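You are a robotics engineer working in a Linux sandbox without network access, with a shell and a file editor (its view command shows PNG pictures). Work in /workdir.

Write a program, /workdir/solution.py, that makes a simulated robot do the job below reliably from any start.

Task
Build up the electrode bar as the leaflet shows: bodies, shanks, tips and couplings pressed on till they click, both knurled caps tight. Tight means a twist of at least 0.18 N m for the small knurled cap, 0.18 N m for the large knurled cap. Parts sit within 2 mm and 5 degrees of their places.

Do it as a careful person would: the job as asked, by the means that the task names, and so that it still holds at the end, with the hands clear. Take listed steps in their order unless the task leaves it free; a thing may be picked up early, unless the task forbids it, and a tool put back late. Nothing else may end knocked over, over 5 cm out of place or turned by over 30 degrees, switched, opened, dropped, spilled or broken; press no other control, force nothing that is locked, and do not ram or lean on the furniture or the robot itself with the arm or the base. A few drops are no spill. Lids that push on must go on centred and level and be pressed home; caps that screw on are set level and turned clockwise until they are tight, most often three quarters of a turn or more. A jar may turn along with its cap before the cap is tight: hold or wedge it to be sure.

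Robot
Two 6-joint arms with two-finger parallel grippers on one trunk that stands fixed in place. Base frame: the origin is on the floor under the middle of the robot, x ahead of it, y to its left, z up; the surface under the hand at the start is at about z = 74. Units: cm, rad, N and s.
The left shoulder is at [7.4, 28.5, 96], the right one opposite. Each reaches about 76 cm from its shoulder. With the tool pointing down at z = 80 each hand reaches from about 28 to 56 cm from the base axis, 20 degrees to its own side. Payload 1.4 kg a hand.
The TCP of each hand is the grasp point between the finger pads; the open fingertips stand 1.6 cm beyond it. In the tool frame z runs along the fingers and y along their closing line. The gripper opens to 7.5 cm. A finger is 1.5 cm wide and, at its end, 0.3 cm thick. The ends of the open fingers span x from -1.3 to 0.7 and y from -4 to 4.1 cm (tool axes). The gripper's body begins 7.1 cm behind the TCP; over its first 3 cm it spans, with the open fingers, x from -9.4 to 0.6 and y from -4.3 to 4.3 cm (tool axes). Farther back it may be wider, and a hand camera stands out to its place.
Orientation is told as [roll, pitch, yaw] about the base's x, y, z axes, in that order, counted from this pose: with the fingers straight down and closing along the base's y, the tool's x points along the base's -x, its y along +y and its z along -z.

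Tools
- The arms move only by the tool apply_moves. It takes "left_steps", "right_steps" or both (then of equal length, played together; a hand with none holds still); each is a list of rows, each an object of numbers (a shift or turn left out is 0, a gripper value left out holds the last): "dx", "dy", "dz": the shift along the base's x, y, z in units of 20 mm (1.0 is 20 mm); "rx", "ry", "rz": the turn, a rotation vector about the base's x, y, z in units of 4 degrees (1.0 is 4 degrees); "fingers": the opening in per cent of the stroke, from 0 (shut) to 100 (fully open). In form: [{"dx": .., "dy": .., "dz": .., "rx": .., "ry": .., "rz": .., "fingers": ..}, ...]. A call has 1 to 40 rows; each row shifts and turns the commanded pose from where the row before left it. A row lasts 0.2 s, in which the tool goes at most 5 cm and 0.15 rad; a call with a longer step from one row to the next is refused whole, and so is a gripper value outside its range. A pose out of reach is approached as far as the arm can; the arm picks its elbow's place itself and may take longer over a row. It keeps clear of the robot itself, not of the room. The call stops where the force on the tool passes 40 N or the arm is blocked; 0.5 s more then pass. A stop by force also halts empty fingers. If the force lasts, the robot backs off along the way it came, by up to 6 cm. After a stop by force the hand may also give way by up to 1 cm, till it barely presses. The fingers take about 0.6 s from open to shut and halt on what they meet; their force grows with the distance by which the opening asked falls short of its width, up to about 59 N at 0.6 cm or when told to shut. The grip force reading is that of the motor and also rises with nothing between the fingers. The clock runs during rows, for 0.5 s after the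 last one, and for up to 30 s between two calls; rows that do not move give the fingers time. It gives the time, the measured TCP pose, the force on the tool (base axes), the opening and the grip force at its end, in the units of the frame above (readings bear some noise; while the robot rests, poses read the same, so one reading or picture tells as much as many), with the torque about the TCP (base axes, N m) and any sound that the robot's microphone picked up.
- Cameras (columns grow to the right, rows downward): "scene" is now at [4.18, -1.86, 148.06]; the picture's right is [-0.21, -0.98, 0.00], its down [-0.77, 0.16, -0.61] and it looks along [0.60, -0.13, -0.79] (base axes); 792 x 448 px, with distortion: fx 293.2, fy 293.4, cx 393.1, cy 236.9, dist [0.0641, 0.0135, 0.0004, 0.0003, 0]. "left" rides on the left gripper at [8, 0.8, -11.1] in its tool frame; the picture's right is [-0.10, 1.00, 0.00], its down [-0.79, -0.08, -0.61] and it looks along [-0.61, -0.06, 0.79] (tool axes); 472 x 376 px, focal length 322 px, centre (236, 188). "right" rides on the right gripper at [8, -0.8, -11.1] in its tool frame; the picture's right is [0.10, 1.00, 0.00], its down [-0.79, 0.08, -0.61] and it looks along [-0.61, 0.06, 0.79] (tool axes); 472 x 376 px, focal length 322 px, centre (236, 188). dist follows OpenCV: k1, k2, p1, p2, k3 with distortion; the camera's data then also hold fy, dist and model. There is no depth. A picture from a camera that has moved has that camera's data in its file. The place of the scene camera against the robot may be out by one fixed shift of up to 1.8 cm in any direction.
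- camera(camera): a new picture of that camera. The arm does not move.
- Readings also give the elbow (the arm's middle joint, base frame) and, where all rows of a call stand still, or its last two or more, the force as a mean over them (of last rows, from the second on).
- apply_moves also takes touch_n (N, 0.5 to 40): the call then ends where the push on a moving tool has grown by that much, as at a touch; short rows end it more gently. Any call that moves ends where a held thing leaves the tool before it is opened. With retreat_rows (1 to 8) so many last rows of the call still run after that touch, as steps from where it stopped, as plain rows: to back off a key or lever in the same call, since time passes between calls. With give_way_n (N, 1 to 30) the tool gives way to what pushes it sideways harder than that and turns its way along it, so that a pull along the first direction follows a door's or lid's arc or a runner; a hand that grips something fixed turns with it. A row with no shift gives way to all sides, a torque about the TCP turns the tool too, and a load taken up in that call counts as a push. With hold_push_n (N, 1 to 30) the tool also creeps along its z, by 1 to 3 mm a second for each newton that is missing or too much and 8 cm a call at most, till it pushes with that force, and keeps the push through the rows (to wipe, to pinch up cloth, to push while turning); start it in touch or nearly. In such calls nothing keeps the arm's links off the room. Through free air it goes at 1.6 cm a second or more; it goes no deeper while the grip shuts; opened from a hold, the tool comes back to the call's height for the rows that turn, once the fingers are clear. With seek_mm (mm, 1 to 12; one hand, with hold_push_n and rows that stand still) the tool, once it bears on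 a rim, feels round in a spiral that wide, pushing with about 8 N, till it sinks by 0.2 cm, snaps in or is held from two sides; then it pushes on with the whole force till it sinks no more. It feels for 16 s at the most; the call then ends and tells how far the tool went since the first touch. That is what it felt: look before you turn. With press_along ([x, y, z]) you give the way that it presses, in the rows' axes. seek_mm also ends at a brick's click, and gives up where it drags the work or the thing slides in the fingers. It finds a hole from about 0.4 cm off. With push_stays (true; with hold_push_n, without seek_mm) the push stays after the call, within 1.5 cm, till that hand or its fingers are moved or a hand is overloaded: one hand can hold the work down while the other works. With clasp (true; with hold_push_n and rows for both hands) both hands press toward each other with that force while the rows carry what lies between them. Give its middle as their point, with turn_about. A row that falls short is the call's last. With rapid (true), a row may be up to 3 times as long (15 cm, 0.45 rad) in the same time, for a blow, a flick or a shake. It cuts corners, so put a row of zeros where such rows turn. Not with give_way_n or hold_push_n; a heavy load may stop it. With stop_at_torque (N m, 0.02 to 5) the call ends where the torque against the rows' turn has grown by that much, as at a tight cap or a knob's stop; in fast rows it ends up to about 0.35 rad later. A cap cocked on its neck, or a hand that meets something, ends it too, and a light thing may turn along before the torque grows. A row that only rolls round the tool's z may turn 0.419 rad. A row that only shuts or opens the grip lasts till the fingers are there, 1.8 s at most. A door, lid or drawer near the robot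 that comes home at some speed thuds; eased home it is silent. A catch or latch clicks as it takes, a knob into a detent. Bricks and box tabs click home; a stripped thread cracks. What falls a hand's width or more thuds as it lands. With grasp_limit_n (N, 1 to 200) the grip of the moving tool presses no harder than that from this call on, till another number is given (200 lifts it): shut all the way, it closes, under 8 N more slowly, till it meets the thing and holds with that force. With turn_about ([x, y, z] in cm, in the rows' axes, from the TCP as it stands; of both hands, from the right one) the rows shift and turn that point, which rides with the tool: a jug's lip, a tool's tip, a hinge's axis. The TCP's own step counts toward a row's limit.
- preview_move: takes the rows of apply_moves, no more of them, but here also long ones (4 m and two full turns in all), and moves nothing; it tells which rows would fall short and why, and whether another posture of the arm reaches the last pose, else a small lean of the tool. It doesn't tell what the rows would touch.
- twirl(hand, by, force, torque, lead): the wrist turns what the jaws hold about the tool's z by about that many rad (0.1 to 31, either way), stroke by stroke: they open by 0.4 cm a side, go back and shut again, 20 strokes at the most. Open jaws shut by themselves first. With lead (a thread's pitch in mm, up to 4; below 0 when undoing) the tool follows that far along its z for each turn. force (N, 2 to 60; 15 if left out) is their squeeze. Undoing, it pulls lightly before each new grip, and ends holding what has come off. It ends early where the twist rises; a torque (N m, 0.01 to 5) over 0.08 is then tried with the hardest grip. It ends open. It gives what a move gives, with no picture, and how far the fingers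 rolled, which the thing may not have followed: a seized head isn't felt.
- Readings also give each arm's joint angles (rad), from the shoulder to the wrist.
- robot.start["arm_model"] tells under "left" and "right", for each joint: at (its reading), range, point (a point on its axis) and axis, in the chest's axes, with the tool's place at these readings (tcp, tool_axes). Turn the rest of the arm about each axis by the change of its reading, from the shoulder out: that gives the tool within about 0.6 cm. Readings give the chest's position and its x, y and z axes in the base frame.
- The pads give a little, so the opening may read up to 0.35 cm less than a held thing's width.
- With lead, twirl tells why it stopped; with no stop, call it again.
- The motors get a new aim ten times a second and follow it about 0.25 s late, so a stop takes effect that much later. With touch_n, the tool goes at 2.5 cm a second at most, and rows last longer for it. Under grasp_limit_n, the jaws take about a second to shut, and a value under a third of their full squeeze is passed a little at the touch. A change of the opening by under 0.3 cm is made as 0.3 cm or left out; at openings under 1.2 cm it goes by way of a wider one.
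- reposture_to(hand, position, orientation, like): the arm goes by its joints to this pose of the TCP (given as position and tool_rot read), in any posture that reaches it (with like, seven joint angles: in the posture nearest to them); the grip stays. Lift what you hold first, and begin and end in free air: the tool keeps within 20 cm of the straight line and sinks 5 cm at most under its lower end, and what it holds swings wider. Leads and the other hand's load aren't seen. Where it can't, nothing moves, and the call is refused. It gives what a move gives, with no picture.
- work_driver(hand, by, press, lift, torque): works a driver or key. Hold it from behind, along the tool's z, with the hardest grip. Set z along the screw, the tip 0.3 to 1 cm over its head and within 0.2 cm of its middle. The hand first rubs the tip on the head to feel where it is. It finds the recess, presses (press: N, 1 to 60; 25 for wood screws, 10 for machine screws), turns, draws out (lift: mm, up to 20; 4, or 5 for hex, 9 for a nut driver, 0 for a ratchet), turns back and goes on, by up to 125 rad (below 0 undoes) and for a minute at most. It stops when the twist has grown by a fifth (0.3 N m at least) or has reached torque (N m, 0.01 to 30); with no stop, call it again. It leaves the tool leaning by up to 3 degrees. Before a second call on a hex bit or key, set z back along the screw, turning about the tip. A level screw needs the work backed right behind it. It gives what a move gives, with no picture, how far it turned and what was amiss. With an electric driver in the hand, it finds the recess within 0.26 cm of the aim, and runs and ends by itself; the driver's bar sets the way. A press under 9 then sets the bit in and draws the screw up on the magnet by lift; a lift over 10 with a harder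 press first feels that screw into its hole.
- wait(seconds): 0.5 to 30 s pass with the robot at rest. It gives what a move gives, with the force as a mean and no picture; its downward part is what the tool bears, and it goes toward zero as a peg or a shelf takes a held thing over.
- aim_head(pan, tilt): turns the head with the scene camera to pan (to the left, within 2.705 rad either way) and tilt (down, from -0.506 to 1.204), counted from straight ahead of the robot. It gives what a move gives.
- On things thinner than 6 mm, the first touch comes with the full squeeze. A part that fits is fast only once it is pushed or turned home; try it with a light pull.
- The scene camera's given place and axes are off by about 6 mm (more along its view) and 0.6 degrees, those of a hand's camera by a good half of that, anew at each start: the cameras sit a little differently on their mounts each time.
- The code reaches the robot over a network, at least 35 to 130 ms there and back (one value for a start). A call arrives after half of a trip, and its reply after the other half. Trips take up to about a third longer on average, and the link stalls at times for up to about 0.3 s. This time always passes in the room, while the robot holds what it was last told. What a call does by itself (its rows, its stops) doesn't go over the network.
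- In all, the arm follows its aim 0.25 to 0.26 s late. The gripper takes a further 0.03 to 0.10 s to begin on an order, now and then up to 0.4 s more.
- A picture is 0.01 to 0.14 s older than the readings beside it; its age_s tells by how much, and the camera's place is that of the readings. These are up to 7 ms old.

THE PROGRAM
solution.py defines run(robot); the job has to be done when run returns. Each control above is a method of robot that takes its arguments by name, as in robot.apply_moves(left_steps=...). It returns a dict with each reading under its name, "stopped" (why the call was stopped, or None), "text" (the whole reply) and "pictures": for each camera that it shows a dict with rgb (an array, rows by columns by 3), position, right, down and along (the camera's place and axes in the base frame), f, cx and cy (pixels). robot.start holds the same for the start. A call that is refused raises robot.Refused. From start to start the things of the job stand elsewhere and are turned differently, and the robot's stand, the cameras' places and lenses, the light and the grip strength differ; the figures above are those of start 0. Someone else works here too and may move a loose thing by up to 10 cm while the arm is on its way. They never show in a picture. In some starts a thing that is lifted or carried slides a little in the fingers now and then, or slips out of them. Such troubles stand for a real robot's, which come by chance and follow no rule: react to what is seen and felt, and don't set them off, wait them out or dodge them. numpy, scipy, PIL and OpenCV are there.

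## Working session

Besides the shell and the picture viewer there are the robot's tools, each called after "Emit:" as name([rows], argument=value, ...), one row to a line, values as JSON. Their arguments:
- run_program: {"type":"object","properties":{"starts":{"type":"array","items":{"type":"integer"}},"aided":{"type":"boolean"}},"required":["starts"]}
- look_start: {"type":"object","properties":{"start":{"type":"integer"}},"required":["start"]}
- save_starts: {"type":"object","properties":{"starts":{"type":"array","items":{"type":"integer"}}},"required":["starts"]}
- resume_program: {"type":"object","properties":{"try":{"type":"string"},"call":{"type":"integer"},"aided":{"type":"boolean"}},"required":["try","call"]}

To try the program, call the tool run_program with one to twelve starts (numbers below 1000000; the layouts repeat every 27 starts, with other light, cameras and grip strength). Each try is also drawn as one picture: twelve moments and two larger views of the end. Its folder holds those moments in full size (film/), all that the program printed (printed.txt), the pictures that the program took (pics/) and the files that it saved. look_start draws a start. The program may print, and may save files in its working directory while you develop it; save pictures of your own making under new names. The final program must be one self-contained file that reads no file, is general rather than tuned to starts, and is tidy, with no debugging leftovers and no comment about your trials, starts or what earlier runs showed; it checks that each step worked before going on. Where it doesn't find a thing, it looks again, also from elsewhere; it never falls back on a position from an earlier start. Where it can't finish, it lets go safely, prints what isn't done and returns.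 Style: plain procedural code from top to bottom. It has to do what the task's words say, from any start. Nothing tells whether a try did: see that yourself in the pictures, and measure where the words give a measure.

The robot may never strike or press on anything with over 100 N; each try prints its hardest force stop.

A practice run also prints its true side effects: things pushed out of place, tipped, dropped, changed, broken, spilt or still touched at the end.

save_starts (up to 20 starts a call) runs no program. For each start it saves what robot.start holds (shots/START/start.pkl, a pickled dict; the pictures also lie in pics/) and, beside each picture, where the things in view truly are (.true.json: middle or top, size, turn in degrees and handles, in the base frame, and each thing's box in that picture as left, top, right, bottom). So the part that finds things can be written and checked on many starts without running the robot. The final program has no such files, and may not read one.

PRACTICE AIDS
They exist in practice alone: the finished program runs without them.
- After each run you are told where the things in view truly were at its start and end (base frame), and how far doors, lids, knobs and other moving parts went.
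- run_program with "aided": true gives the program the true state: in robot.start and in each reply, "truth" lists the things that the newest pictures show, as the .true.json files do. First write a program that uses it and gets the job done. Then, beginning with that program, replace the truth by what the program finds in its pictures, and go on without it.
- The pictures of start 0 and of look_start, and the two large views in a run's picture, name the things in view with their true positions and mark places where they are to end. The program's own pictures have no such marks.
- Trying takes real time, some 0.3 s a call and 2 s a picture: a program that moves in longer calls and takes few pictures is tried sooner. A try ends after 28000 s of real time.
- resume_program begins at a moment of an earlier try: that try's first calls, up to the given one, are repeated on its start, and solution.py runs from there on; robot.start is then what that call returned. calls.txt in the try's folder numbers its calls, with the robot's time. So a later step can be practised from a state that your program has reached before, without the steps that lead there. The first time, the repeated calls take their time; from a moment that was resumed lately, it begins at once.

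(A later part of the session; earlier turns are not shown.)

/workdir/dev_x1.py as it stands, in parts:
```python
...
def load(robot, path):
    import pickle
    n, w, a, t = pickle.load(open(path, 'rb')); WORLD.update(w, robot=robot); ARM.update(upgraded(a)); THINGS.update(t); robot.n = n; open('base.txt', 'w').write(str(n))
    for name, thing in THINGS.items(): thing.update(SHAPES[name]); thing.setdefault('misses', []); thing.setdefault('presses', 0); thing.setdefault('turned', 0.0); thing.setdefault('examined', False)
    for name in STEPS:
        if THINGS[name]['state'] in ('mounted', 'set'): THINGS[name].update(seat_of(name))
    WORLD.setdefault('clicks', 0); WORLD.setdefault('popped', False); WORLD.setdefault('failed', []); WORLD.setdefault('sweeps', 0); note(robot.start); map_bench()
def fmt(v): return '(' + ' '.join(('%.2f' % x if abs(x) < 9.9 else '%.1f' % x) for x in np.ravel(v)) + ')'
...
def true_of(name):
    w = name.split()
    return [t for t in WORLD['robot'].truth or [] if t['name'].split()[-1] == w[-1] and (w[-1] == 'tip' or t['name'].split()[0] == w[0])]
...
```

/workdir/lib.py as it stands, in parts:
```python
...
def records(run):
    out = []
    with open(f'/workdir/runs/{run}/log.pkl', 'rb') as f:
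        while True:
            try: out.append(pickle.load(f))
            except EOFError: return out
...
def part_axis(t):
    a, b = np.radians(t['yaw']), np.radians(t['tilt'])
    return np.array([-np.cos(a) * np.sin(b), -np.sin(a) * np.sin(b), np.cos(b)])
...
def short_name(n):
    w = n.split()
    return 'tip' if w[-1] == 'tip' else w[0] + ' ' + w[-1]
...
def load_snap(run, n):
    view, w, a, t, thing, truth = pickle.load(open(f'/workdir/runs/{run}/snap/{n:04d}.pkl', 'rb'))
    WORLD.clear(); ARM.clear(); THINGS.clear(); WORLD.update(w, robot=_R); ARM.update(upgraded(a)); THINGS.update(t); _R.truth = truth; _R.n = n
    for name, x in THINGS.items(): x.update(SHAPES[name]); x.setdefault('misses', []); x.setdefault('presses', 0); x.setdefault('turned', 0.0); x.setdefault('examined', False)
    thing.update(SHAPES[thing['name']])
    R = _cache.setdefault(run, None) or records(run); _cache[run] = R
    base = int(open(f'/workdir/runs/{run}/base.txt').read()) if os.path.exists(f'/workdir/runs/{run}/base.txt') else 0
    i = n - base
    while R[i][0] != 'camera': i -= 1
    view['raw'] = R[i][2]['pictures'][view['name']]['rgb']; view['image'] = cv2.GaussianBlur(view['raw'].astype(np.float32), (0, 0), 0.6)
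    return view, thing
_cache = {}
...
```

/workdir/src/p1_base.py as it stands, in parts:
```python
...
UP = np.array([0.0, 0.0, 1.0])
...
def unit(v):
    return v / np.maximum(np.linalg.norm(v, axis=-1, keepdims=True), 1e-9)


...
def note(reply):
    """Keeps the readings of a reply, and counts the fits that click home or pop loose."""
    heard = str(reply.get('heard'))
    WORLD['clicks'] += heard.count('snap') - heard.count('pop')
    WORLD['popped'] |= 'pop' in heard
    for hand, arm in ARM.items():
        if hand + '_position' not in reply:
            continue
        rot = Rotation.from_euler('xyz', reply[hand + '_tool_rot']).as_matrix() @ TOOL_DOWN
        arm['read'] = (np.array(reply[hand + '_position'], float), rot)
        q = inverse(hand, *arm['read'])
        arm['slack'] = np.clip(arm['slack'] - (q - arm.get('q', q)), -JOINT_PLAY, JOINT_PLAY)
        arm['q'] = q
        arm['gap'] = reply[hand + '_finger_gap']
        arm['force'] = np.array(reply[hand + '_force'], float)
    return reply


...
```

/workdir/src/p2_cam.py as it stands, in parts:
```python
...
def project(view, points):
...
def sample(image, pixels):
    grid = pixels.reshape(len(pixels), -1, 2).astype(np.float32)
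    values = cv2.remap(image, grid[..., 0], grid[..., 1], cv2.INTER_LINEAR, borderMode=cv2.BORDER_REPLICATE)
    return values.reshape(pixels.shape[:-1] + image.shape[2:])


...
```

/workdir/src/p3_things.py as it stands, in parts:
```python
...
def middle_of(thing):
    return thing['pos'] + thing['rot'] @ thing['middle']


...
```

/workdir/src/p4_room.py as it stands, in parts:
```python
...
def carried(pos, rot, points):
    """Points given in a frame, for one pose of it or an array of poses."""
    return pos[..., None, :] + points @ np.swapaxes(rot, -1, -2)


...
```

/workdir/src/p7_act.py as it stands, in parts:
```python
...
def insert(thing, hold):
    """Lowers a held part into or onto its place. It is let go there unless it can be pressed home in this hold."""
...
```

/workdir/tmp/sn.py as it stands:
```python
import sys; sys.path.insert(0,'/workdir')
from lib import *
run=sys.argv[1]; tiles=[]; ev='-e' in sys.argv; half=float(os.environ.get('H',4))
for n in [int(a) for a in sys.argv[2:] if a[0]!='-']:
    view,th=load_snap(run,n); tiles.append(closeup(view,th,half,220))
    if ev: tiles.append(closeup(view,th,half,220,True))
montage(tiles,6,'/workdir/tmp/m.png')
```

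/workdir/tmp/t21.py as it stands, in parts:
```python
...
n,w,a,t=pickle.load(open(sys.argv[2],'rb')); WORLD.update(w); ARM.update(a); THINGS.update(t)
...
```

```bash
cd /workdir && grep -v resync runs/047_start59/out.txt | sed -n '/== small cap/,/TROUBLE the small cap/p' | grep "^  held" | head -8 | cut -c1-150; python3 tmp/sn.py 047_start59 362 366 371 380 386 396 409 412 416 422 426 436; sed -n 80,221p src/p4_room.py
```

```text
  held 0.90 (0.09 0.01 -0.05) -0.0deg T[-0.19 0.08 0.14 t0/0] #371 
  held 0.62 (0.04 -0.00 0.03) 0.5deg T[0.09 -0.13 0.22 t89/89] #396 
  held 0.69 (0.09 -0.07 -0.16) 0.1deg T[-0.44 -0.13 0.14 t90/90] #399 
  held 0.91 (0.01 -0.00 0.02) 0.1deg T[0.08 0.29 0.23 t91/90] #422 
  held 0.89 (-0.02 0.01 0.05) -0.8deg T[-0.04 -0.01 0.38 t0/179] #427 
  held 0.89 (-0.02 0.00 0.04) -0.8deg T[-0.03 0.17 0.34 t1/177] #436 
  held 0.83 (-0.02 0.00 0.04) -0.8deg T[0.04 0.04 0.30 t1/177] #441 
  held 0.85 (-0.02 0.00 0.03) -0.8deg T[-0.05 0.08 0.37 t2/177] #447 
    points, margins = hand_points(gap)
    if load is not None:
        extra = carried(*load['grasp'], np.vstack(load['pieces'])[::3])
        points, margins = np.vstack([points, extra]), np.r_[margins, np.full(len(extra), 0.3)]
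    return room_of(carried(pos, rot, points), margins).min(-1)


def motor_room(hand, pos, rot, q):
    """The spare room under the motor that stands out from the wrist."""
    link = about(2, -SIDE[hand] * q[..., 0]) @ about(1, q[..., 1:4].sum(-1))
    points = carried(pos - rot @ WRIST_TO_TCP, link, np.array(list(product((-5, -7.8), (-1.5, 1.5), [0]))))
    return (points[..., 2] - 3.7 - WORLD['heights'][(*heights_at(points), -1)]).min(-1)


def room_between_hands(pos, rot, gap, other_gap):
    """The spare room of a hand at poses given in the other hand's tool frame."""
    points, margins = hand_points(gap)
    points = carried(pos, rot, points).astype(np.float32)
    planes = [np.unique(ConvexHull(piece).equations.round(4), axis=0).astype(np.float32) for piece in hand_pieces(other_gap, True)]
    return (np.min([(points @ faces[:, :3].T + faces[:, 3]).max(-1) for faces in planes], axis=0) - margins).min(-1)


def room_between_arms(hand, q, other_q):
    """The spare room between the arms' links."""
    links = []
    for name, angles in ((hand, q), (OTHER[hand], other_q)):
        _, rot, joints, _ = true_chain(name, angles)
        ends = np.vstack([joints[1:5], joints[4] + 6 * rot[:, 2]])
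        links.append(np.vstack([np.linspace(a, b, 5) for a, b in zip(ends, ends[1:])]))
    return np.linalg.norm(links[0][:, None] - links[1], axis=2).min() - 13


def relative(frame, pos, rot):
    """Poses as seen from a frame."""
    return (pos - frame[0]) @ frame[1], frame[1].T @ rot


def compose(frame, pos, rot):
    return frame[0] + (frame[1] @ pos[..., None])[..., 0], frame[1] @ rot


def inverted(pos, rot):
    return -pos @ rot, rot.T


def backed(pos, rot, distance):
    """Tool poses drawn back along the fingers."""
    return pos - distance * rot[..., 2], rot


def room_on_the_way(hand, stations):
    """The spare room as the hand's joints move evenly from station to station."""
    arm, other = ARM[hand], ARM[OTHER[hand]]
    angles = [readings_for(hand, *station) for station in stations]
    angles = np.vstack([np.linspace(a, b, int(np.abs(b - a).max() / 0.04) + 2) for a, b in zip(angles, angles[1:])])
    pos, rot = (np.array(column) for column in zip(*(true_chain(hand, q)[:2] for q in angles)))
    room = np.minimum(hand_room(pos, rot, arm['gap'], THINGS.get(arm['held'])).min(0), motor_room(hand, pos, rot, angles))
    if np.linalg.norm(pos - pose(OTHER[hand])[0], axis=1).min() < 50:
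        room = np.minimum(room, room_between_hands(*relative(pose(OTHER[hand]), pos, rot), arm['gap'], other['gap']))
    return np.minimum(room, [room_between_arms(hand, q, other['q']) for q in angles])


def parking(hand):
    return np.array([20, 48 * SIDE[hand], 100.0]), tool_rotation(0.5 * SIDE[hand])


def lifted(hand, station):
    """Stations above or behind a station that the arm reaches, the nearest first."""
    pos, rot = station
    inward = unit(np.array([6, 30 * SIDE[hand], pos[2]]) - pos)
    options = [pos + shift for shift in (6 * UP, -6 * rot[:, 2], 6 * UP + 5 * inward, 12 * UP + 4 * inward, 10 * UP + 12 * inward)]
    return [[]] + [[(option, rot)] for option in options if ease(hand, option, rot) > -0.2]


def shunned(hand, pos, rot):
    """A cost for poses like those in which something has gone wrong."""
    return sum(3 * (np.linalg.norm((pos - at)[:, :2], axis=1) < 5) * np.exp(-2 * ((rot - turned) ** 2).sum((1, 2)))
               for name, at, turned in WORLD['failed'] if name == hand)


def set_fingers(hand, gap):
    """Opens or shuts an empty hand, after drawing it back till the fingers have room for that."""
    gaps = np.linspace(ARM[hand]['gap'], gap, 6)
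    for _ in range(4):
        if min(hand_room(*pose(hand), between)[0] for between in gaps) > 0.5:
            break
        must(move(hand, *backed(*pose(hand), 1.8), step=1.0))
    must(stay(hand, 1, gap))


def travel(hand, pos, rot, gap=None):
    """Takes the hand to a pose by a way that is clear."""
    WORLD['aim'] = (hand, pos, rot)
    if gap is not None and abs(gap - ARM[hand]['gap']) > 0.3:
        set_fingers(hand, gap)
    arm, start, goal = ARM[hand], pose(hand), (pos, rot)
    home = [(np.array([30, 22 * SIDE[hand], 96.0]), tool_rotation(-0.3 * SIDE[hand]))]
    ways = [first + between + last for between in ([], home) for first in lifted(hand, start) for last in lifted(hand, goal)]
    best = (-np.inf, [], 0.0)
    for way in sorted(ways, key=lambda way: len(way) + 3 * any(station is home[0] for station in way)):
        room = room_on_the_way(hand, [start, *way, goal])
        ramp = 0.15 * np.arange(len(room))
        needed = np.minimum(1.25, np.minimum(room[0] + ramp, room[-1] + ramp[::-1]))
        best = max(best, ((room - needed).min(), way, (room - np.minimum(needed, 0.4 * needed)).min()), key=lambda option: option[0])
        if best[0] > -0.1:
            break
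    if best[2] < -0.35:
        raise Trouble(f'the {hand} hand has no clear way')
    angles = [arm['q']] + [readings_for(hand, *station) for station in (*best[1], goal)]
    arm['trim'] = np.zeros(6)
    must(play(hand, [step for a, b in zip(angles, angles[1:]) for step in jointwise(hand, a, b)] + [command_for(hand, angles[-1])]))
    arrive(hand, angles[-1], np.clip(angles[-1] - angles[-2], -JOINT_LAG, JOINT_LAG))


def park(hand):
    if np.linalg.norm(pose(hand)[0] - parking(hand)[0]) > 4:
        travel(hand, *parking(hand))


def viewpoint(hand, points, distance, earlier=(), gap=0.0):
    """The tool pose from which the hand's camera shows these points best, and from another side than before."""
    yaw, lean, roll, ray = (a.ravel() for a in np.meshgrid(np.arange(-160, 161, 16), np.arange(-24, 49, 12), (-15, 0, 15), (0.25, 0.45)))
    rot = tool_rotation(*np.radians([yaw, lean, roll]))
    rays = (rot @ np.stack([-np.sin(ray), 0 * ray, np.cos(ray)], -1)[..., None])[..., 0]
    mount, target = ARM[hand]['mount'], points.mean(0)
    rot, rays, far = np.tile(rot, (3, 1, 1)), np.tile(rays, (3, 1)), np.repeat([1, 1.25, 1.6], len(rot))
    eyes = target - distance * far[:, None] * rays
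    pos = eyes - rot @ mount[0]
    reached = (ease(hand, pos, rot) > 0.2) & (pos[:, 0] > 20)
    pos, rot, rays, far, eyes = (a[reached] for a in (pos, rot, rays, far, eyes))
    camera = dict(WORLD['lens'][hand], pos=mount[0], rot=mount[1])
    mask = grown(paint(np.zeros(camera['size'], np.uint8), camera, hand_pieces(gap, False)), 10)
    shown = unmasked(framed(mask), project(camera, (points - pos[:, None]) @ rot)) & in_sight(points, eyes[:, None])
    cost = 5 * (1 - shown.mean(1)) + 2 * (far - 1) + 3 * np.maximum(0.8 + rays[:, 2], 0) + shunned(hand, pos, rot)
    cost += 0.15 * np.linalg.norm(readings_for(hand, pos, rot) - ARM[hand]['q'], axis=1)
    for view in earlier:
        cost += 1.2 * np.exp(-(np.linalg.norm(rays - unit(target - view['pos']), axis=1) / 0.4) ** 2)
        cost += 0.5 * np.exp(-(np.linalg.norm(rot[:, :, 1] - view['tools'][view['name']][1][:, 1], axis=1) / 0.7) ** 2) if view['name'] == hand else 0
    for i in np.argsort(cost)[:200]:
        if min(hand_room(pos[i], rot[i], max(gap, 3), THINGS.get(ARM[hand]['held']))) > 1.0 and pos[i][2] > TABLE + 7:
            return pos[i], rot[i]
    raise Trouble(f'the {hand} hand finds no place to look from')Traceback (most recent call last):
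  File "/workdir/tmp/sn.py", line 5, in <module>
    view,th=load_snap(run,n); tiles.append(closeup(view,th,half,220))
            ~~~~~~~~~^^^^^^^
  File "/workdir/lib.py", line 96, in load_snap
    view, w, a, t, thing, truth = pickle.load(open(f'/workdir/runs/{run}/snap/{n:04d}.pkl', 'rb'))
                                              ~~~~^^^^^^^^^^^^^^^^^^^^^^^^^^^^^^^^^^^^^^^^^^^^^^^
FileNotFoundError: [Errno 2] No such file or directory: '/workdir/runs/047_start59/snap/0426.pkl'
```

View /workdir/tmp/m.png

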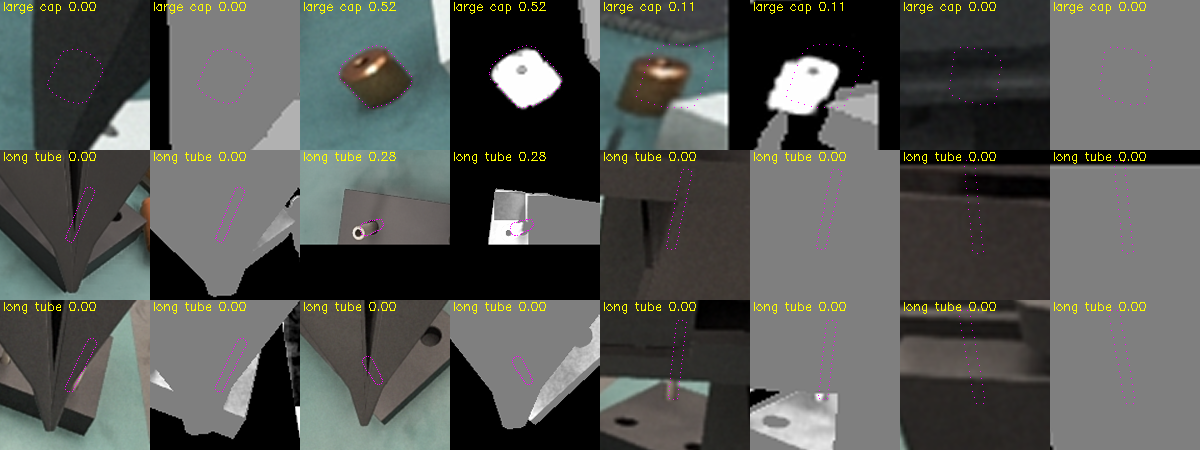

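```bash
cd /workdir && python3 tmp/sn.py 047_start59 362 366 371 380 386 396 409 412 416 422 427 436; sed -n '/^def jointwise/,/^def /p;/^def play/,/^def straight/p' src/p1_base.py; grep -n "def lift_of" -A8 src/p5_plan.py
```

```text
def jointwise(hand, q0, q1):
    """The commands along an even movement of the joints."""
    fine = [forward(hand, q0 + t * (q1 - q0)) for t in np.linspace(0, 1, 9)]
    longest = max(max(np.linalg.norm(a[0] - b[0]) / 4.2, np.linalg.norm(turn_vector(a[1] @ b[1].T)) / 0.135)
                  for a, b in zip(fine, fine[1:]))
    count = int(8 * longest) + 1
    return [command_for(hand, q0 + t * (q1 - q0)) for t in np.arange(1, count + 1) / count]


def play(hand, path, gap=None, **options):
def play(hand, path, gap=None, **options):
    """Leads a hand's command along a path. After a stop the command is where the hand is."""
    arm, rows = ARM[hand], []
    for station in path:
        for pos, rot in straight(arm['command'], station, 4.8):
            step = np.r_[(pos - arm['command'][0]) / 2, np.degrees(turn_vector(rot @ arm['command'][1].T)) / 4]
            rows.append(dict(zip(('dx', 'dy', 'dz', 'rx', 'ry', 'rz'), step.tolist())))
            if gap is not None:
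                rows[-1]['fingers'] = float(np.clip(100 * gap / STROKE, 0, 100))
            arm['command'] = (pos, rot)
    for first in range(0, len(rows), 40):
        reply = note(WORLD['robot'].apply_moves(**{hand + '_steps': rows[first:first + 40]}, **options))
        if reply['stopped'] or 'out of reach' in reply['text']:
            arm['command'] = arm['read']
            break
    return reply


def must(reply):
    if reply['stopped']:
        raise Trouble(reply['stopped'])


def follow(hand, poses, gap=None, pause=0, **options):
    """Leads the tool through poses nearby, pushing each joint by as much as its friction makes it lag."""
    arm = ARM[hand]
    angles = np.array([readings_for(hand, *station) for station in poses])
    way = angles[-1] - arm['q'] - arm['slack']
    extra = arm['trim'] + (JOINT_LAG + JOINT_PLAY) * np.clip(2 * way / JOINT_LAG, -1, 1)
    path = [command_for(hand, q + extra) for q in angles]
    return play(hand, path + path[-1:] * pause, gap, **options)


def move(hand, pos, rot, gap=None, step=2.0, pause=0, **options):
    return follow(hand, straight(pose(hand), (pos, rot), step), gap, pause, **options)


def reach(hand, pos, rot, tolerance, point=np.zeros(3), step=2.0, height=0.4):
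    """Moves to a pose nearby, and corrects till a point of the tool is there. Its height matters by the given share."""
    arm = ARM[hand]
    for _ in range(6):
        must(move(hand, pos, rot, step=step, pause=1))
        now, step = pose(hand), 0.15
        if np.linalg.norm((now[0] - pos + (now[1] - rot) @ point) * [1, 1, height]) < tolerance:
            break
        arm['trim'] = np.clip(arm['trim'] + 0.4 * (readings_for(hand, pos, rot) - arm['q'] - arm['slack']), -0.03, 0.03)


def arrive(hand, q, lag):
    """Makes sure that a hand in free air has come to these readings. If not, its command isn't what it was thought to be."""
    arm = ARM[hand]
    if (np.abs(q - lag - arm['q']) > JOINT_DOUBT).any():
        before = np.degrees(q - lag - arm['q'])  #D
        stay(hand)
        if (np.abs(q - lag - arm['q']) > JOINT_DOUBT).any():
            print('  resync', hand[0], fmt(before), fmt(np.degrees(q - lag - arm['q'])), 'bend %.0f' % np.degrees(q[2] - FOREARM_BEND), WORLD['robot'].n)  #D
            arm['command'] = command_for(hand, arm['q'] + lag)
            must(play(hand, straight(arm['command'], command_for(hand, q), 1.0)))


def stay(hand, rows=2, gap=None, **options):
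    return play(hand, [ARM[hand]['command']] * rows, gap, **options)
213:def lift_of(thing):
214-    """How far a part must be lifted to come free."""
215-    seat = seat_of(thing['name'])
216-    return 2 + (seat['entries'][0] if np.linalg.norm((thing['pos'] - seat['pos'])[:2]) < 1 else thing['sunk'])
217-
218-
219-def plan(thing, seat, holder):
220-    """The next leg of the cheapest way to get a part to its seat: the hold that takes it, the one that leaves it, and where."""
221-    map_bench([thing['name']])
```

View /workdir/tmp/m.png

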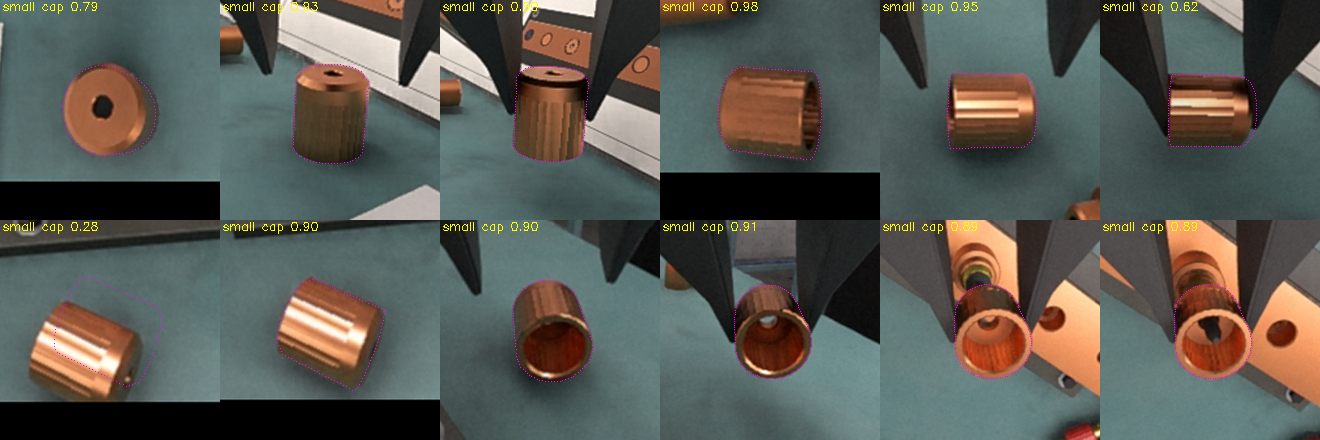

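```bash
cd /workdir && cat > tmp/mouth.py <<'E'
import sys; sys.path.insert(0,'/workdir')
from lib import *
import lib, re
def stat(thing, view):
    facing = unit(view['pos'] - middle_of(thing)) @ thing['rot'][:, 2]
    a = np.arange(40) * np.pi / 20; ring = np.stack([np.cos(a), np.sin(a), 0*a], -1) * thing['radius']
    im = np.log(view['image'] + 10); red = (im[..., 0] - im[..., 2]).astype(np.float32); rg = (im[..., 0] - im[..., 1]).astype(np.float32)
    out = []
    for ch in (rg, red):
        v = [np.median(sample(ch, project(view, carried(thing['pos'], thing['rot'], ring * s + thing['length'] * (facing > 0) * UP))[None])) for s in (0.55, 0.9 if facing < 0 else 0.9)]
        out += v
    return facing, out
rows=[]
for run in sys.argv[1:]:
    for f in sorted(glob.glob(f'/workdir/runs/{run}/snap/*.pkl'))[:330]:
        d = pickle.load(open(f,'rb'))
        if 'cap' not in d[4]['name']: continue
        n=int(f[-8:-4])
        if run=='047_start59' and n>520 and n%5: continue
        view, th = load_snap(run, n)
        if th.get('fit',0) < 0.6: continue
        u=true_of(th['name'])
        if not u: continue
        fc, o = stat(th, view)
        ax = part_axis(u[0]) if 20<u[0]['tilt']<160 else UP*np.sign(90-u[0]['tilt'])
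        mouth = unit(view['pos'] - middle_of(th)) @ ax < 0
        rows.append((mouth, abs(fc), o[0]-o[1], o[2]-o[3], o[0], o[1]))
        if mouth or abs(fc)<0.3: print(run, n, 'mouth' if mouth else 'top', '%.2f'%fc, fmt(o))
    lib._cache.clear()
r=np.array(rows)
for lo,hi in((0.3,0.5),(0.5,0.7),(0.7,0.85),(0.85,1.01)):
  for m in (0,1):
    s=r[(r[:,0]==m)&(r[:,1]>=lo)&(r[:,1]<hi)]
    if len(s): print(lo, 'mouth' if m else 'top', len(s), fmt(np.percentile(s[:,2],[0,5,50,95,100])), fmt(np.percentile(s[:,3],[0,5,50,95,100])), fmt(np.percentile(s[:,4],[0,5,50,95,100])))
E
python3 tmp/mouth.py 047_start59 047_start27 047_start31 047_start33 047_start36 047_start39 047_start40 047_start41 047_start56 047_start61 047_start62 | awk 'NR<=14 || /^0\./'
```

```text
047_start59 380 mouth -0.33 (0.51 0.16 0.91 0.38)
047_start59 386 top -0.18 (0.44 0.22 0.75 0.38)
047_start59 396 top -0.19 (0.42 0.42 0.76 0.71)
047_start59 399 top -0.20 (0.41 0.42 0.77 0.72)
047_start59 412 mouth -0.21 (0.14 0.07 0.38 0.23)
047_start59 427 mouth 0.90 (0.93 0.41 1.67 0.76)
047_start59 436 mouth 0.89 (0.94 0.41 1.71 0.75)
047_start59 441 mouth 0.89 (0.93 0.41 1.67 0.75)
047_start59 447 mouth 0.89 (0.93 0.43 1.68 0.77)
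047_start59 453 mouth 0.90 (0.93 0.41 1.66 0.75)
047_start59 460 mouth 0.89 (0.92 0.41 1.66 0.75)
047_start59 466 mouth 0.89 (0.93 0.41 1.69 0.74)
047_start59 472 mouth 0.90 (0.94 0.41 1.67 0.76)
047_start59 479 mouth 0.90 (0.94 0.43 1.69 0.76)
0.3 top 14 (0.03 0.06 0.19 0.31 0.32) (0.01 0.08 0.27 0.52 0.55) (0.25 0.25 0.40 0.42 0.43)
0.3 mouth 1 (0.35 0.35 0.35 0.35 0.35) (0.53 0.53 0.53 0.53 0.53) (0.51 0.51 0.51 0.51 0.51)
0.5 top 22 (-0.26 -0.05 0.11 0.18 0.22) (-0.30 -0.07 0.18 0.29 0.30) (0.02 0.17 0.42 0.46 0.46)
0.7 top 28 (-0.22 -0.12 0.04 0.13 0.81) (-0.33 -0.19 0.09 0.36 1.20) (0.03 0.13 0.45 0.48 0.97)
0.7 mouth 34 (0.50 0.54 0.66 0.79 0.81) (0.94 0.95 1.17 1.36 1.41) (1.03 1.06 1.11 1.16 1.19)
0.85 top 63 (-0.51 -0.29 0.03 0.13 0.76) (-1.03 -0.54 0.06 0.19 1.16) (-0.03 -0.00 0.42 0.48 0.91)
0.85 mouth 26 (0.12 0.15 0.51 0.54 0.56) (0.32 0.33 0.91 0.95 0.99) (0.13 0.19 0.93 0.95 0.95)
```

```bash
cd /workdir && cat > tmp/slips.py <<'E'
import sys; sys.path.insert(0,'/workdir')
from lib import *
import re
for f in sorted(glob.glob('/workdir/runs/0[2-9]*_start*/out.txt')):
    txt=open(f).read()
    if 'held thing left' not in txt: continue
    run=f.split('/')[-2]
    if os.path.exists(f'/workdir/runs/{run}/base.txt'): continue
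    R=records(run); part=None
    for l in txt.split('\n'):
        if l.startswith('== '): part=l[3:l.index(' t ')]
        m=re.match(r'   !! #(\d+).*row (\d+) \((\w+) hand\): the held thing left',l)
        if not m: continue
        n,row,hand=int(m[1]),int(m[2]),m[3]
        k=R[n][1][hand+'_steps']; s=k[min(row,len(k))-1]; v=np.array([s['dx'],s['dy'],s['dz']])*10
        p=np.array(R[n][2][hand+'_position'])
        end=None
        for j in range(n+1,min(n+40,len(R))):
            c=[t for t in R[j][2].get('truth') or [] if short_name(t['name'])==short_name(part)]
            if c: end=min(c,key=lambda t:np.linalg.norm(np.array(t['centre'])-p)); break
        print(run, n, part, 'row %d/%d'%(row,len(k)), 'v', fmt(v), 'at', fmt(p), 'end', None if end is None else (fmt(end['centre']), end['tilt'], '%.1f'%np.linalg.norm((np.array(end['centre'])-p)[:2])))
E
python3 tmp/slips.py
```

```text
028_start4 277 small pin row 2/2 v (0.00 0.00 0.00) at (69.2 -22.8 77.2) end ('(72.8 -24.5 74.6)', 101, '4.0')
033_start0 785 short shank row 4/12 v (-9.86 -1.08 0.72) at (40.8 -1.71 85.5) end ('(35.7 -13.8 75.1)', 90, '13.1')
033_start0 803 short shank row 8/20 v (3.36 -2.25 4.26) at (38.8 -14.9 81.8) end ('(37.4 -14.3 75.1)', 90, '1.5')
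033_start12 877 first tip row 5/10 v (2.07 18.8 -0.96) at (53.0 17.1 84.8) end ('(49.2 35.9 75.1)', 0, '19.1')
033_start9 823 short shank row 5/5 v (0.00 0.00 0.00) at (68.1 4.52 79.4) end ('(71.0 1.70 75.1)', 90, '4.1')
033_start9 838 short shank row 3/5 v (-0.05 -0.02 3.33) at (70.3 2.29 80.3) end ('(71.4 2.00 75.1)', 90, '1.2')
033_start9 857 short shank row 1/1 v (0.00 0.00 0.00) at (71.1 0.52 76.3) end ('(71.7 1.90 75.1)', 90, '1.5')
033_start9 858 short shank row 1/26 v (0.52 0.26 15.0) at (71.3 0.49 76.9) end ('(71.7 1.90 75.1)', 90, '1.5')
033_start9 958 short shank row 1/1 v (0.00 0.00 0.00) at (72.2 4.60 75.6) end ('(71.0 2.10 75.1)', 90, '2.8')
037_start34 929 short shank row 5/5 v (0.00 0.00 0.00) at (75.0 42.6 76.5) end ('(76.8 40.5 75.1)', 90, '2.8')
037_start37 112 small body row 10/26 v (0.53 6.28 2.55) at (41.9 -9.63 81.1) end ('(39.0 -13.2 75.3)', 90, '4.6')
037_start42 483 small cap row 5/5 v (0.00 0.00 0.00) at (41.2 -7.62 78.9) end ('(40.6 -8.50 75.4)', 0, '1.1')
047_start27 681 long shank row 1/1 v (0.00 0.00 0.00) at (54.9 1.73 78.6) end ('(53.9 -1.10 75.1)', 90, '3.0')
047_start31 655 large cap row 5/5 v (0.00 0.00 0.00) at (38.8 -14.5 79.9) end ('(38.2 -14.4 75.4)', 0, '0.6')
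047_start43 88 small body row 4/11 v (-6.59 15.0 3.84) at (39.6 -29.0 81.3) end ('(3.10 -57.3 2.40)', 154, '46.2')
047_start59 372 small cap row 9/11 v (0.81 1.23 -14.9) at (47.9 12.0 95.0) end ('(57.6 10.8 75.3)', 90, '9.7')
047_start62 911 first tip row 6/15 v (-10.7 -13.3 4.10) at (67.0 12.8 85.8) end ('(69.4 14.7 75.0)', 90, '3.1')
047_start62 930 first tip row 7/12 v (-14.8 0.10 3.04) at (54.1 15.4 82.0) end ('(56.9 13.1 75.0)', 90, '3.6')
```

```bash
cd /workdir && for s in 31 36; do echo "--- $s"; grep -v "resync\|^  held" runs/047_start$s/out.txt | grep -B12 -A16 "heard: pop" | cut -c1-150; tail -19 runs/047_start$s/out.txt | grep "== end"; done; echo --- 33; grep -v "resync\|^  held" runs/047_start33/out.txt | grep -B8 -A6 "force on\|passed\|40 N" | cut -c1-220
```

```text
--- 31
  press 10 (-2.40 -0.10 10.2) (0.12 -0.08 0.01) moved (-0.18 0.14 -0.22)
  press 15 (1.30 0.10 12.5) (-0.01 -0.01 -0.04) moved (-0.20 0.10 -0.53)
   !! #1062 t=1577.0 apply_moves {} ['heard: snap']
  press 19 (-1.00 -0.70 16.1) (0.03 -0.16 0.03) moved (-0.23 0.10 -0.71)
  left T[0.06 -0.07 -0.07 t0/3]
== blue coupling t 1581.4
  examine (32.3 10.1 75.0) fit 0.99 seen 1.00 lead 0.25 T[-0.03 -0.15 -0.03 t90/90] #1071
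  plan 3.9 l s-48 l2.8 c1.9 yaw-125 -> l s-48 l2.8 c2.0 yaw90 
  take 0.96 0.95 (-0.08 0.01 0.07) T[-0.11 -0.15 0.03 t90/90] #1075
  #1079 shut 1.96 err (-0.11 -0.02 -0.10) 0.2deg gap 1.84
  plan 4.4 l sinf l0.0 c0.6 yaw-125 -> l sinf l0.0 c4.4 yaw-150 
  seat (0.00 0.06 0.14) (0.75 -0.09)
   !! #1089 t=1622.2 apply_moves {} ['heard: pop']
  peck 1.35 (0.31 -0.46) from (0.03 -0.07 2.01) to (-0.00 0.10 0.90) F (1.00 0.70 9.50)
   !! #1092 t=1628.2 apply_moves {} ['heard: snap']
  peck 1.35 (0.00 0.06) from (-0.07 -0.01 1.85) to (-0.32 -0.10 0.07) F (1.30 0.70 8.70)
  in (-0.32 -0.10 0.07) F (1.30 0.70 8.70)
  left T[-0.06 -0.07 -0.49 t0/1]
  over (0.56 0.64 0.55 0.82 0.90 0.39 0.33) 1.00 (0.03 0.01 0.00) T[-0.06 -0.07 -0.49 t0/1] #1105
  #1109 shut 1.96 err (-0.06 0.01 -0.04) 0.1deg gap 1.86
  lever 0.2 reach 45.3
  press 10 (-0.60 1.40 9.10) (-0.01 -0.01 -0.02) moved (-0.11 -0.14 -0.10)
  press 15 (-1.70 1.00 13.4) (0.04 -0.06 0.00) moved (-0.16 -0.09 -0.26)
  press 19 (2.20 0.90 17.1) (0.10 -0.09 0.00) moved (-0.15 -0.06 -0.35)
   !! #1113 t=1664.0 apply_moves {} ['heard: snap']
  press 23 (-0.70 0.00 19.8) (0.12 -0.17 0.02) moved (-0.22 -0.07 -0.80)
  left T[-0.06 -0.07 0.01 t0/0]
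== red coupling t 1668.7
  examine (52.4 8.47 75.6) fit 0.00 seen 1.00 lead 0.00 T[-10.93 1.57 0.61 t91/90] #1121
== end t 1867.9 clicks 8
--- 36
  press 15 (1.40 0.40 13.4) (0.04 0.01 0.07) moved (-0.21 0.00 -0.44)
   !! #991 t=1519.3 apply_moves {} ['heard: snap']
  press 19 (1.90 2.90 18.2) (-0.04 0.12 0.08) moved (-0.32 -0.06 -0.66)
  left T[0.01 0.17 -0.06 t0/0]
== first tip t 1524.2
  examine (67.0 19.2 75.2) fit 0.98 seen 1.00 lead 1.00 T[0.01 0.35 0.05 t0/0] #999
  plan 1.3 l s40 l1.5 c0.5 yaw-21 -> l s40 l1.5 c0.8 yaw0 
  take 1.00 0.93 (-0.15 -0.07 0.11) T[-0.15 0.27 0.17 t0/0] #1003
  #1010 shut 1.94 err (-0.09 0.03 -0.12) 0.1deg gap 1.89
  plan 0.8 l sinf l0.0 c0.5 yaw-0 -> l sinf l0.0 c0.8 yaw40 
  seat (0.01 0.11 -0.01) (0.11 0.05)
  peck 0.98 (-0.37 0.57) from (-0.01 -0.03 1.71) to (-0.11 0.04 0.88) F (2.20 -1.30 11.8)
   !! #1028 t=1575.6 apply_moves {} ['heard: pop']
  peck 0.98 (0.01 0.11) from (0.08 0.01 1.63) to (-0.18 -0.12 0.30) F (0.20 0.30 10.5)
  in (-0.18 -0.12 0.30) F (0.20 0.30 10.5)
   !! #1032 t=1584.0 apply_moves {} ['heard: snap']
  left T[-0.06 0.17 -0.50 t0/1]
  over (0.52 0.53 0.84 0.87 0.36 0.32) 1.00 (0.05 0.04 0.03) T[-0.06 0.17 -0.50 t0/1] #1039
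  #1043 shut 1.94 err (-0.05 0.01 -0.09) 0.1deg gap 1.89
  lever 0.1 reach 49.4
  press 10 (1.10 0.30 10.3) (-0.04 -0.10 -0.03) moved (-0.13 -0.01 -0.18)
   !! #1045 t=1601.2 apply_moves {} ['heard: snap']
  press 15 (-1.40 0.50 13.3) (-0.09 -0.13 -0.04) moved (-0.14 0.02 -0.67)
  left T[-0.06 0.17 0.00 t0/1]
== second tip t 1605.6
  examine (43.1 6.14 75.2) fit 1.00 seen 1.00 lead 1.00 T[-0.06 0.34 0.05 t0/0] #1055
  plan 0.6 r s20 l1.5 c0.1 yaw110 -> r s20 l1.5 c0.5 yaw0 
  take 1.00 0.94 (-0.05 -0.26 0.12) T[-0.11 0.08 0.17 t0/0] #1059
  #1064 shut 1.94 err (0.01 -0.09 -0.09) 0.3deg gap 1.89
== end t 1889.3 clicks 8
--- 33
  in (-0.22 0.14 0.08) F (1.10 2.20 9.40)
  left T[0.00 -0.08 -0.49 t0/2]
  over (0.58 0.67 0.52 0.91 0.63 0.44 0.30) 0.94 (-0.04 0.03 -0.01) T[0.00 -0.08 -0.49 t0/2] #985
  #988 shut 1.96 err (-0.01 0.13 -0.13) 0.3deg gap 1.88
  lever 0.2 reach 50.0
  press 10 (1.80 -1.00 9.30) (0.08 0.01 0.03) moved (-0.09 0.02 -0.18)
  press 15 (3.20 -1.80 14.3) (0.10 0.05 -0.02) moved (-0.09 -0.02 -0.34)
  press 19 (-0.20 -0.10 18.2) (0.06 -0.03 -0.06) moved (-0.16 -0.05 -0.48)
   !! #992 t=1659.1 apply_moves {} ['heard: snap', 'stopped in row 4 (left hand): the force on the tool passed its limit at 40 N (the readings are from after the stop); the commanded pose is now the measured one']
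  press 23 (2.20 -0.70 -0.40) (0.05 0.08 0.04) moved (-0.01 -0.09 -0.50)
  left T[0.00 0.02 0.01 t0/1]
== red coupling t 1662.6
  examine (56.9 -6.55 75.0) fit 0.95 seen 1.00 lead 0.04 T[-0.01 0.05 -0.01 t90/90] #1001
  examine (56.9 -6.58 75.0) fit 0.94 seen 1.00 lead 0.14 T[0.02 0.02 -0.00 t90/90] #1006
  bred rate_grips left cost 2.1 reach 0.86 room 0.50 depth 0.49 width 2.0 (46.7 0.33 -31.2) (2.73 0.01 0.50)
```

```bash
cd /workdir && cat > tmp/endstat.py <<'E'
import sys; sys.path.insert(0,'/workdir')
from lib import *
for d in sorted(glob.glob(f'/workdir/runs/{sys.argv[1]}_start*')):
    run=d.split('/')[-1]
    if 'is built' not in open(d+'/out.txt').read(): continue
    R=records(run); last={}
    for name,k,r in R[-400:]:
        for t in r.get('truth') or []: last[(t['name'], round(t['centre'][1]/3) if 'tip' in t['name'] else 0)]=t
    T=R[-1][2]['truth']
    x=np.median([t['centre'][0] for t in T if 'holder' not in t['name']])
    print(run, [(short_name(t['name']), t['tilt']) for t in T if 'holder' not in t['name'] and t['tilt']>=2], [short_name(t['name']) for t in T if 'holder' not in t['name'] and abs(t['centre'][0]-x)>0.05])
E
python3 tmp/endstat.py 047; python3 tmp/endstat.py 037;  grep -v "resync" runs/047_start31/out.txt | sed -n '/== large body/,/== small bush/p' | grep -v "^  peck\|^  held 0.[89]" | cut -c1-160
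```

```text
047_start27 [('tip', 3)] []
047_start31 [('tip', 3)] []
047_start33 [('red coupling', 2)] []
047_start36 [] []
047_start39 [] []
047_start40 [] []
047_start41 [('tip', 2), ('blue coupling', 2)] []
047_start56 [] []
047_start61 [('tip', 2)] []
047_start62 [('tip', 2)] []
037_start18 [('tip', 4)] []
037_start19 [] []
037_start28 [('tip', 2)] []
037_start30 [('tip', 2), ('tip', 2), ('blue coupling', 2)] ['blue coupling']
037_start37 [('tip', 2)] []
037_start38 [] []
037_start42 [] []
037_start44 [('tip', 3)] []
== large body t 210.5
  examine (64.7 -34.9 75.7) fit 0.90 seen 1.00 lead 0.51 T[0.15 -0.41 -0.03 t90/90] #139
  plan 4.3 r s-48 l3.3 c2.2 yaw-53 -> r s-48 l3.3 c2.1 yaw150 
  take 0.84 0.95 (-0.30 0.17 0.07) T[-0.15 -0.25 0.03 t90/90] #143
  #146 shut 3.34 err (0.07 0.08 -0.13) 0.3deg gap 3.32
  held 0.70 (0.04 -0.00 0.31) 14.4deg T[-0.06 -0.37 -0.15 t76/90] #148 ANEW 0.78
  TROUBLE the large body has swung round in the fingers 148
  plan 0.3 r sinf l0.0 c3.1 yaw-74 -> r sinf l0.0 c0.3 yaw-80 
  seat (-0.02 0.06 0.11) (-0.18 0.08)
  held 1.00 (-0.02 0.01 0.02) 0.1deg T[0.02 0.25 -0.09 t1/14] #177 
  held 1.00 (-0.02 0.01 0.02) 0.1deg T[0.01 0.20 -0.06 t1/14] #183 
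  held 1.00 (-0.02 0.01 0.03) 0.1deg T[-0.06 0.31 -0.08 t1/14] #198 
  in (0.18 0.37 0.93) F (0.00 -1.20 5.20)
  left T[0.13 -0.47 -1.23 t0/13]
  over (0.52 0.34 0.34 0.33 0.30 0.34 0.31 0.16) 1.00 (-0.00 0.03 0.01) T[0.13 -0.47 -1.23 t0/13] #313
  #319 shut 3.34 err (0.03 0.11 -0.06) 0.3deg gap 3.37
  lever 0.1 reach 49.0
  press 10 (0.90 0.00 6.80) (0.05 -0.02 0.02) moved (-0.18 0.12 -0.85)
  press 15 (2.60 1.70 12.7) (-0.14 -0.01 0.00) moved (-0.19 0.10 -1.00)
  press 19 (0.00 -0.70 15.5) (0.07 -0.10 0.02) moved (-0.20 0.04 -1.06)
  press 23 (-1.30 -2.10 19.6) (0.11 -0.12 0.02) moved (-0.25 0.04 -1.12)
  press 27 (-1.50 -1.10 22.8) (0.02 -0.10 0.04) moved (-0.30 0.02 -1.22)
  press 30 (0.90 1.60 24.6) (0.04 -0.07 -0.01) moved (-0.43 -0.08 -1.37)
  press 33 (1.70 1.10 28.5) (-0.06 -0.09 0.02) moved (-0.54 -0.15 -1.70)
   !! #327 t=457.2 apply_moves {} ['stopped in row 4 (right hand): the arm was blocked (hand on something outside); the commanded pose is now the measured one']
  press 36 (1.30 0.40 2.50) (0.10 0.05 0.00) moved (-0.11 0.14 -0.84)
  left T[0.03 -0.07 -0.13 t0/0]
  TROUBLE the large body didn't click 331
  over (0.71 0.63 0.95 0.85 0.28 0.40 0.24 0.21) 1.00 (0.02 0.01 0.06) T[0.03 -0.07 -0.13 t0/0] #332
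  over (0.72 0.95 0.98 0.87 0.36 0.37 0.22 0.26) 1.00 (0.00 0.04 0.10) T[0.03 -0.07 -0.13 t0/0] #337
  #342 shut 3.34 err (-0.02 0.05 0.01) 0.2deg gap 3.33
  lever 0.2 reach 49.3
  press 10 (-0.80 0.50 7.20) (-0.02 -0.04 0.00) moved (0.02 -0.16 -0.15)
  press 15 (2.00 1.70 13.9) (0.02 0.00 0.02) moved (-0.06 -0.11 -0.24)
   !! #345 t=482.4 apply_moves {} ['heard: snap']
  press 19 (0.20 0.00 15.6) (-0.14 0.16 0.03) moved (-0.05 -0.20 -0.40)
  left T[0.03 -0.07 -0.03 t0/0]
== small bush t 486.9
```

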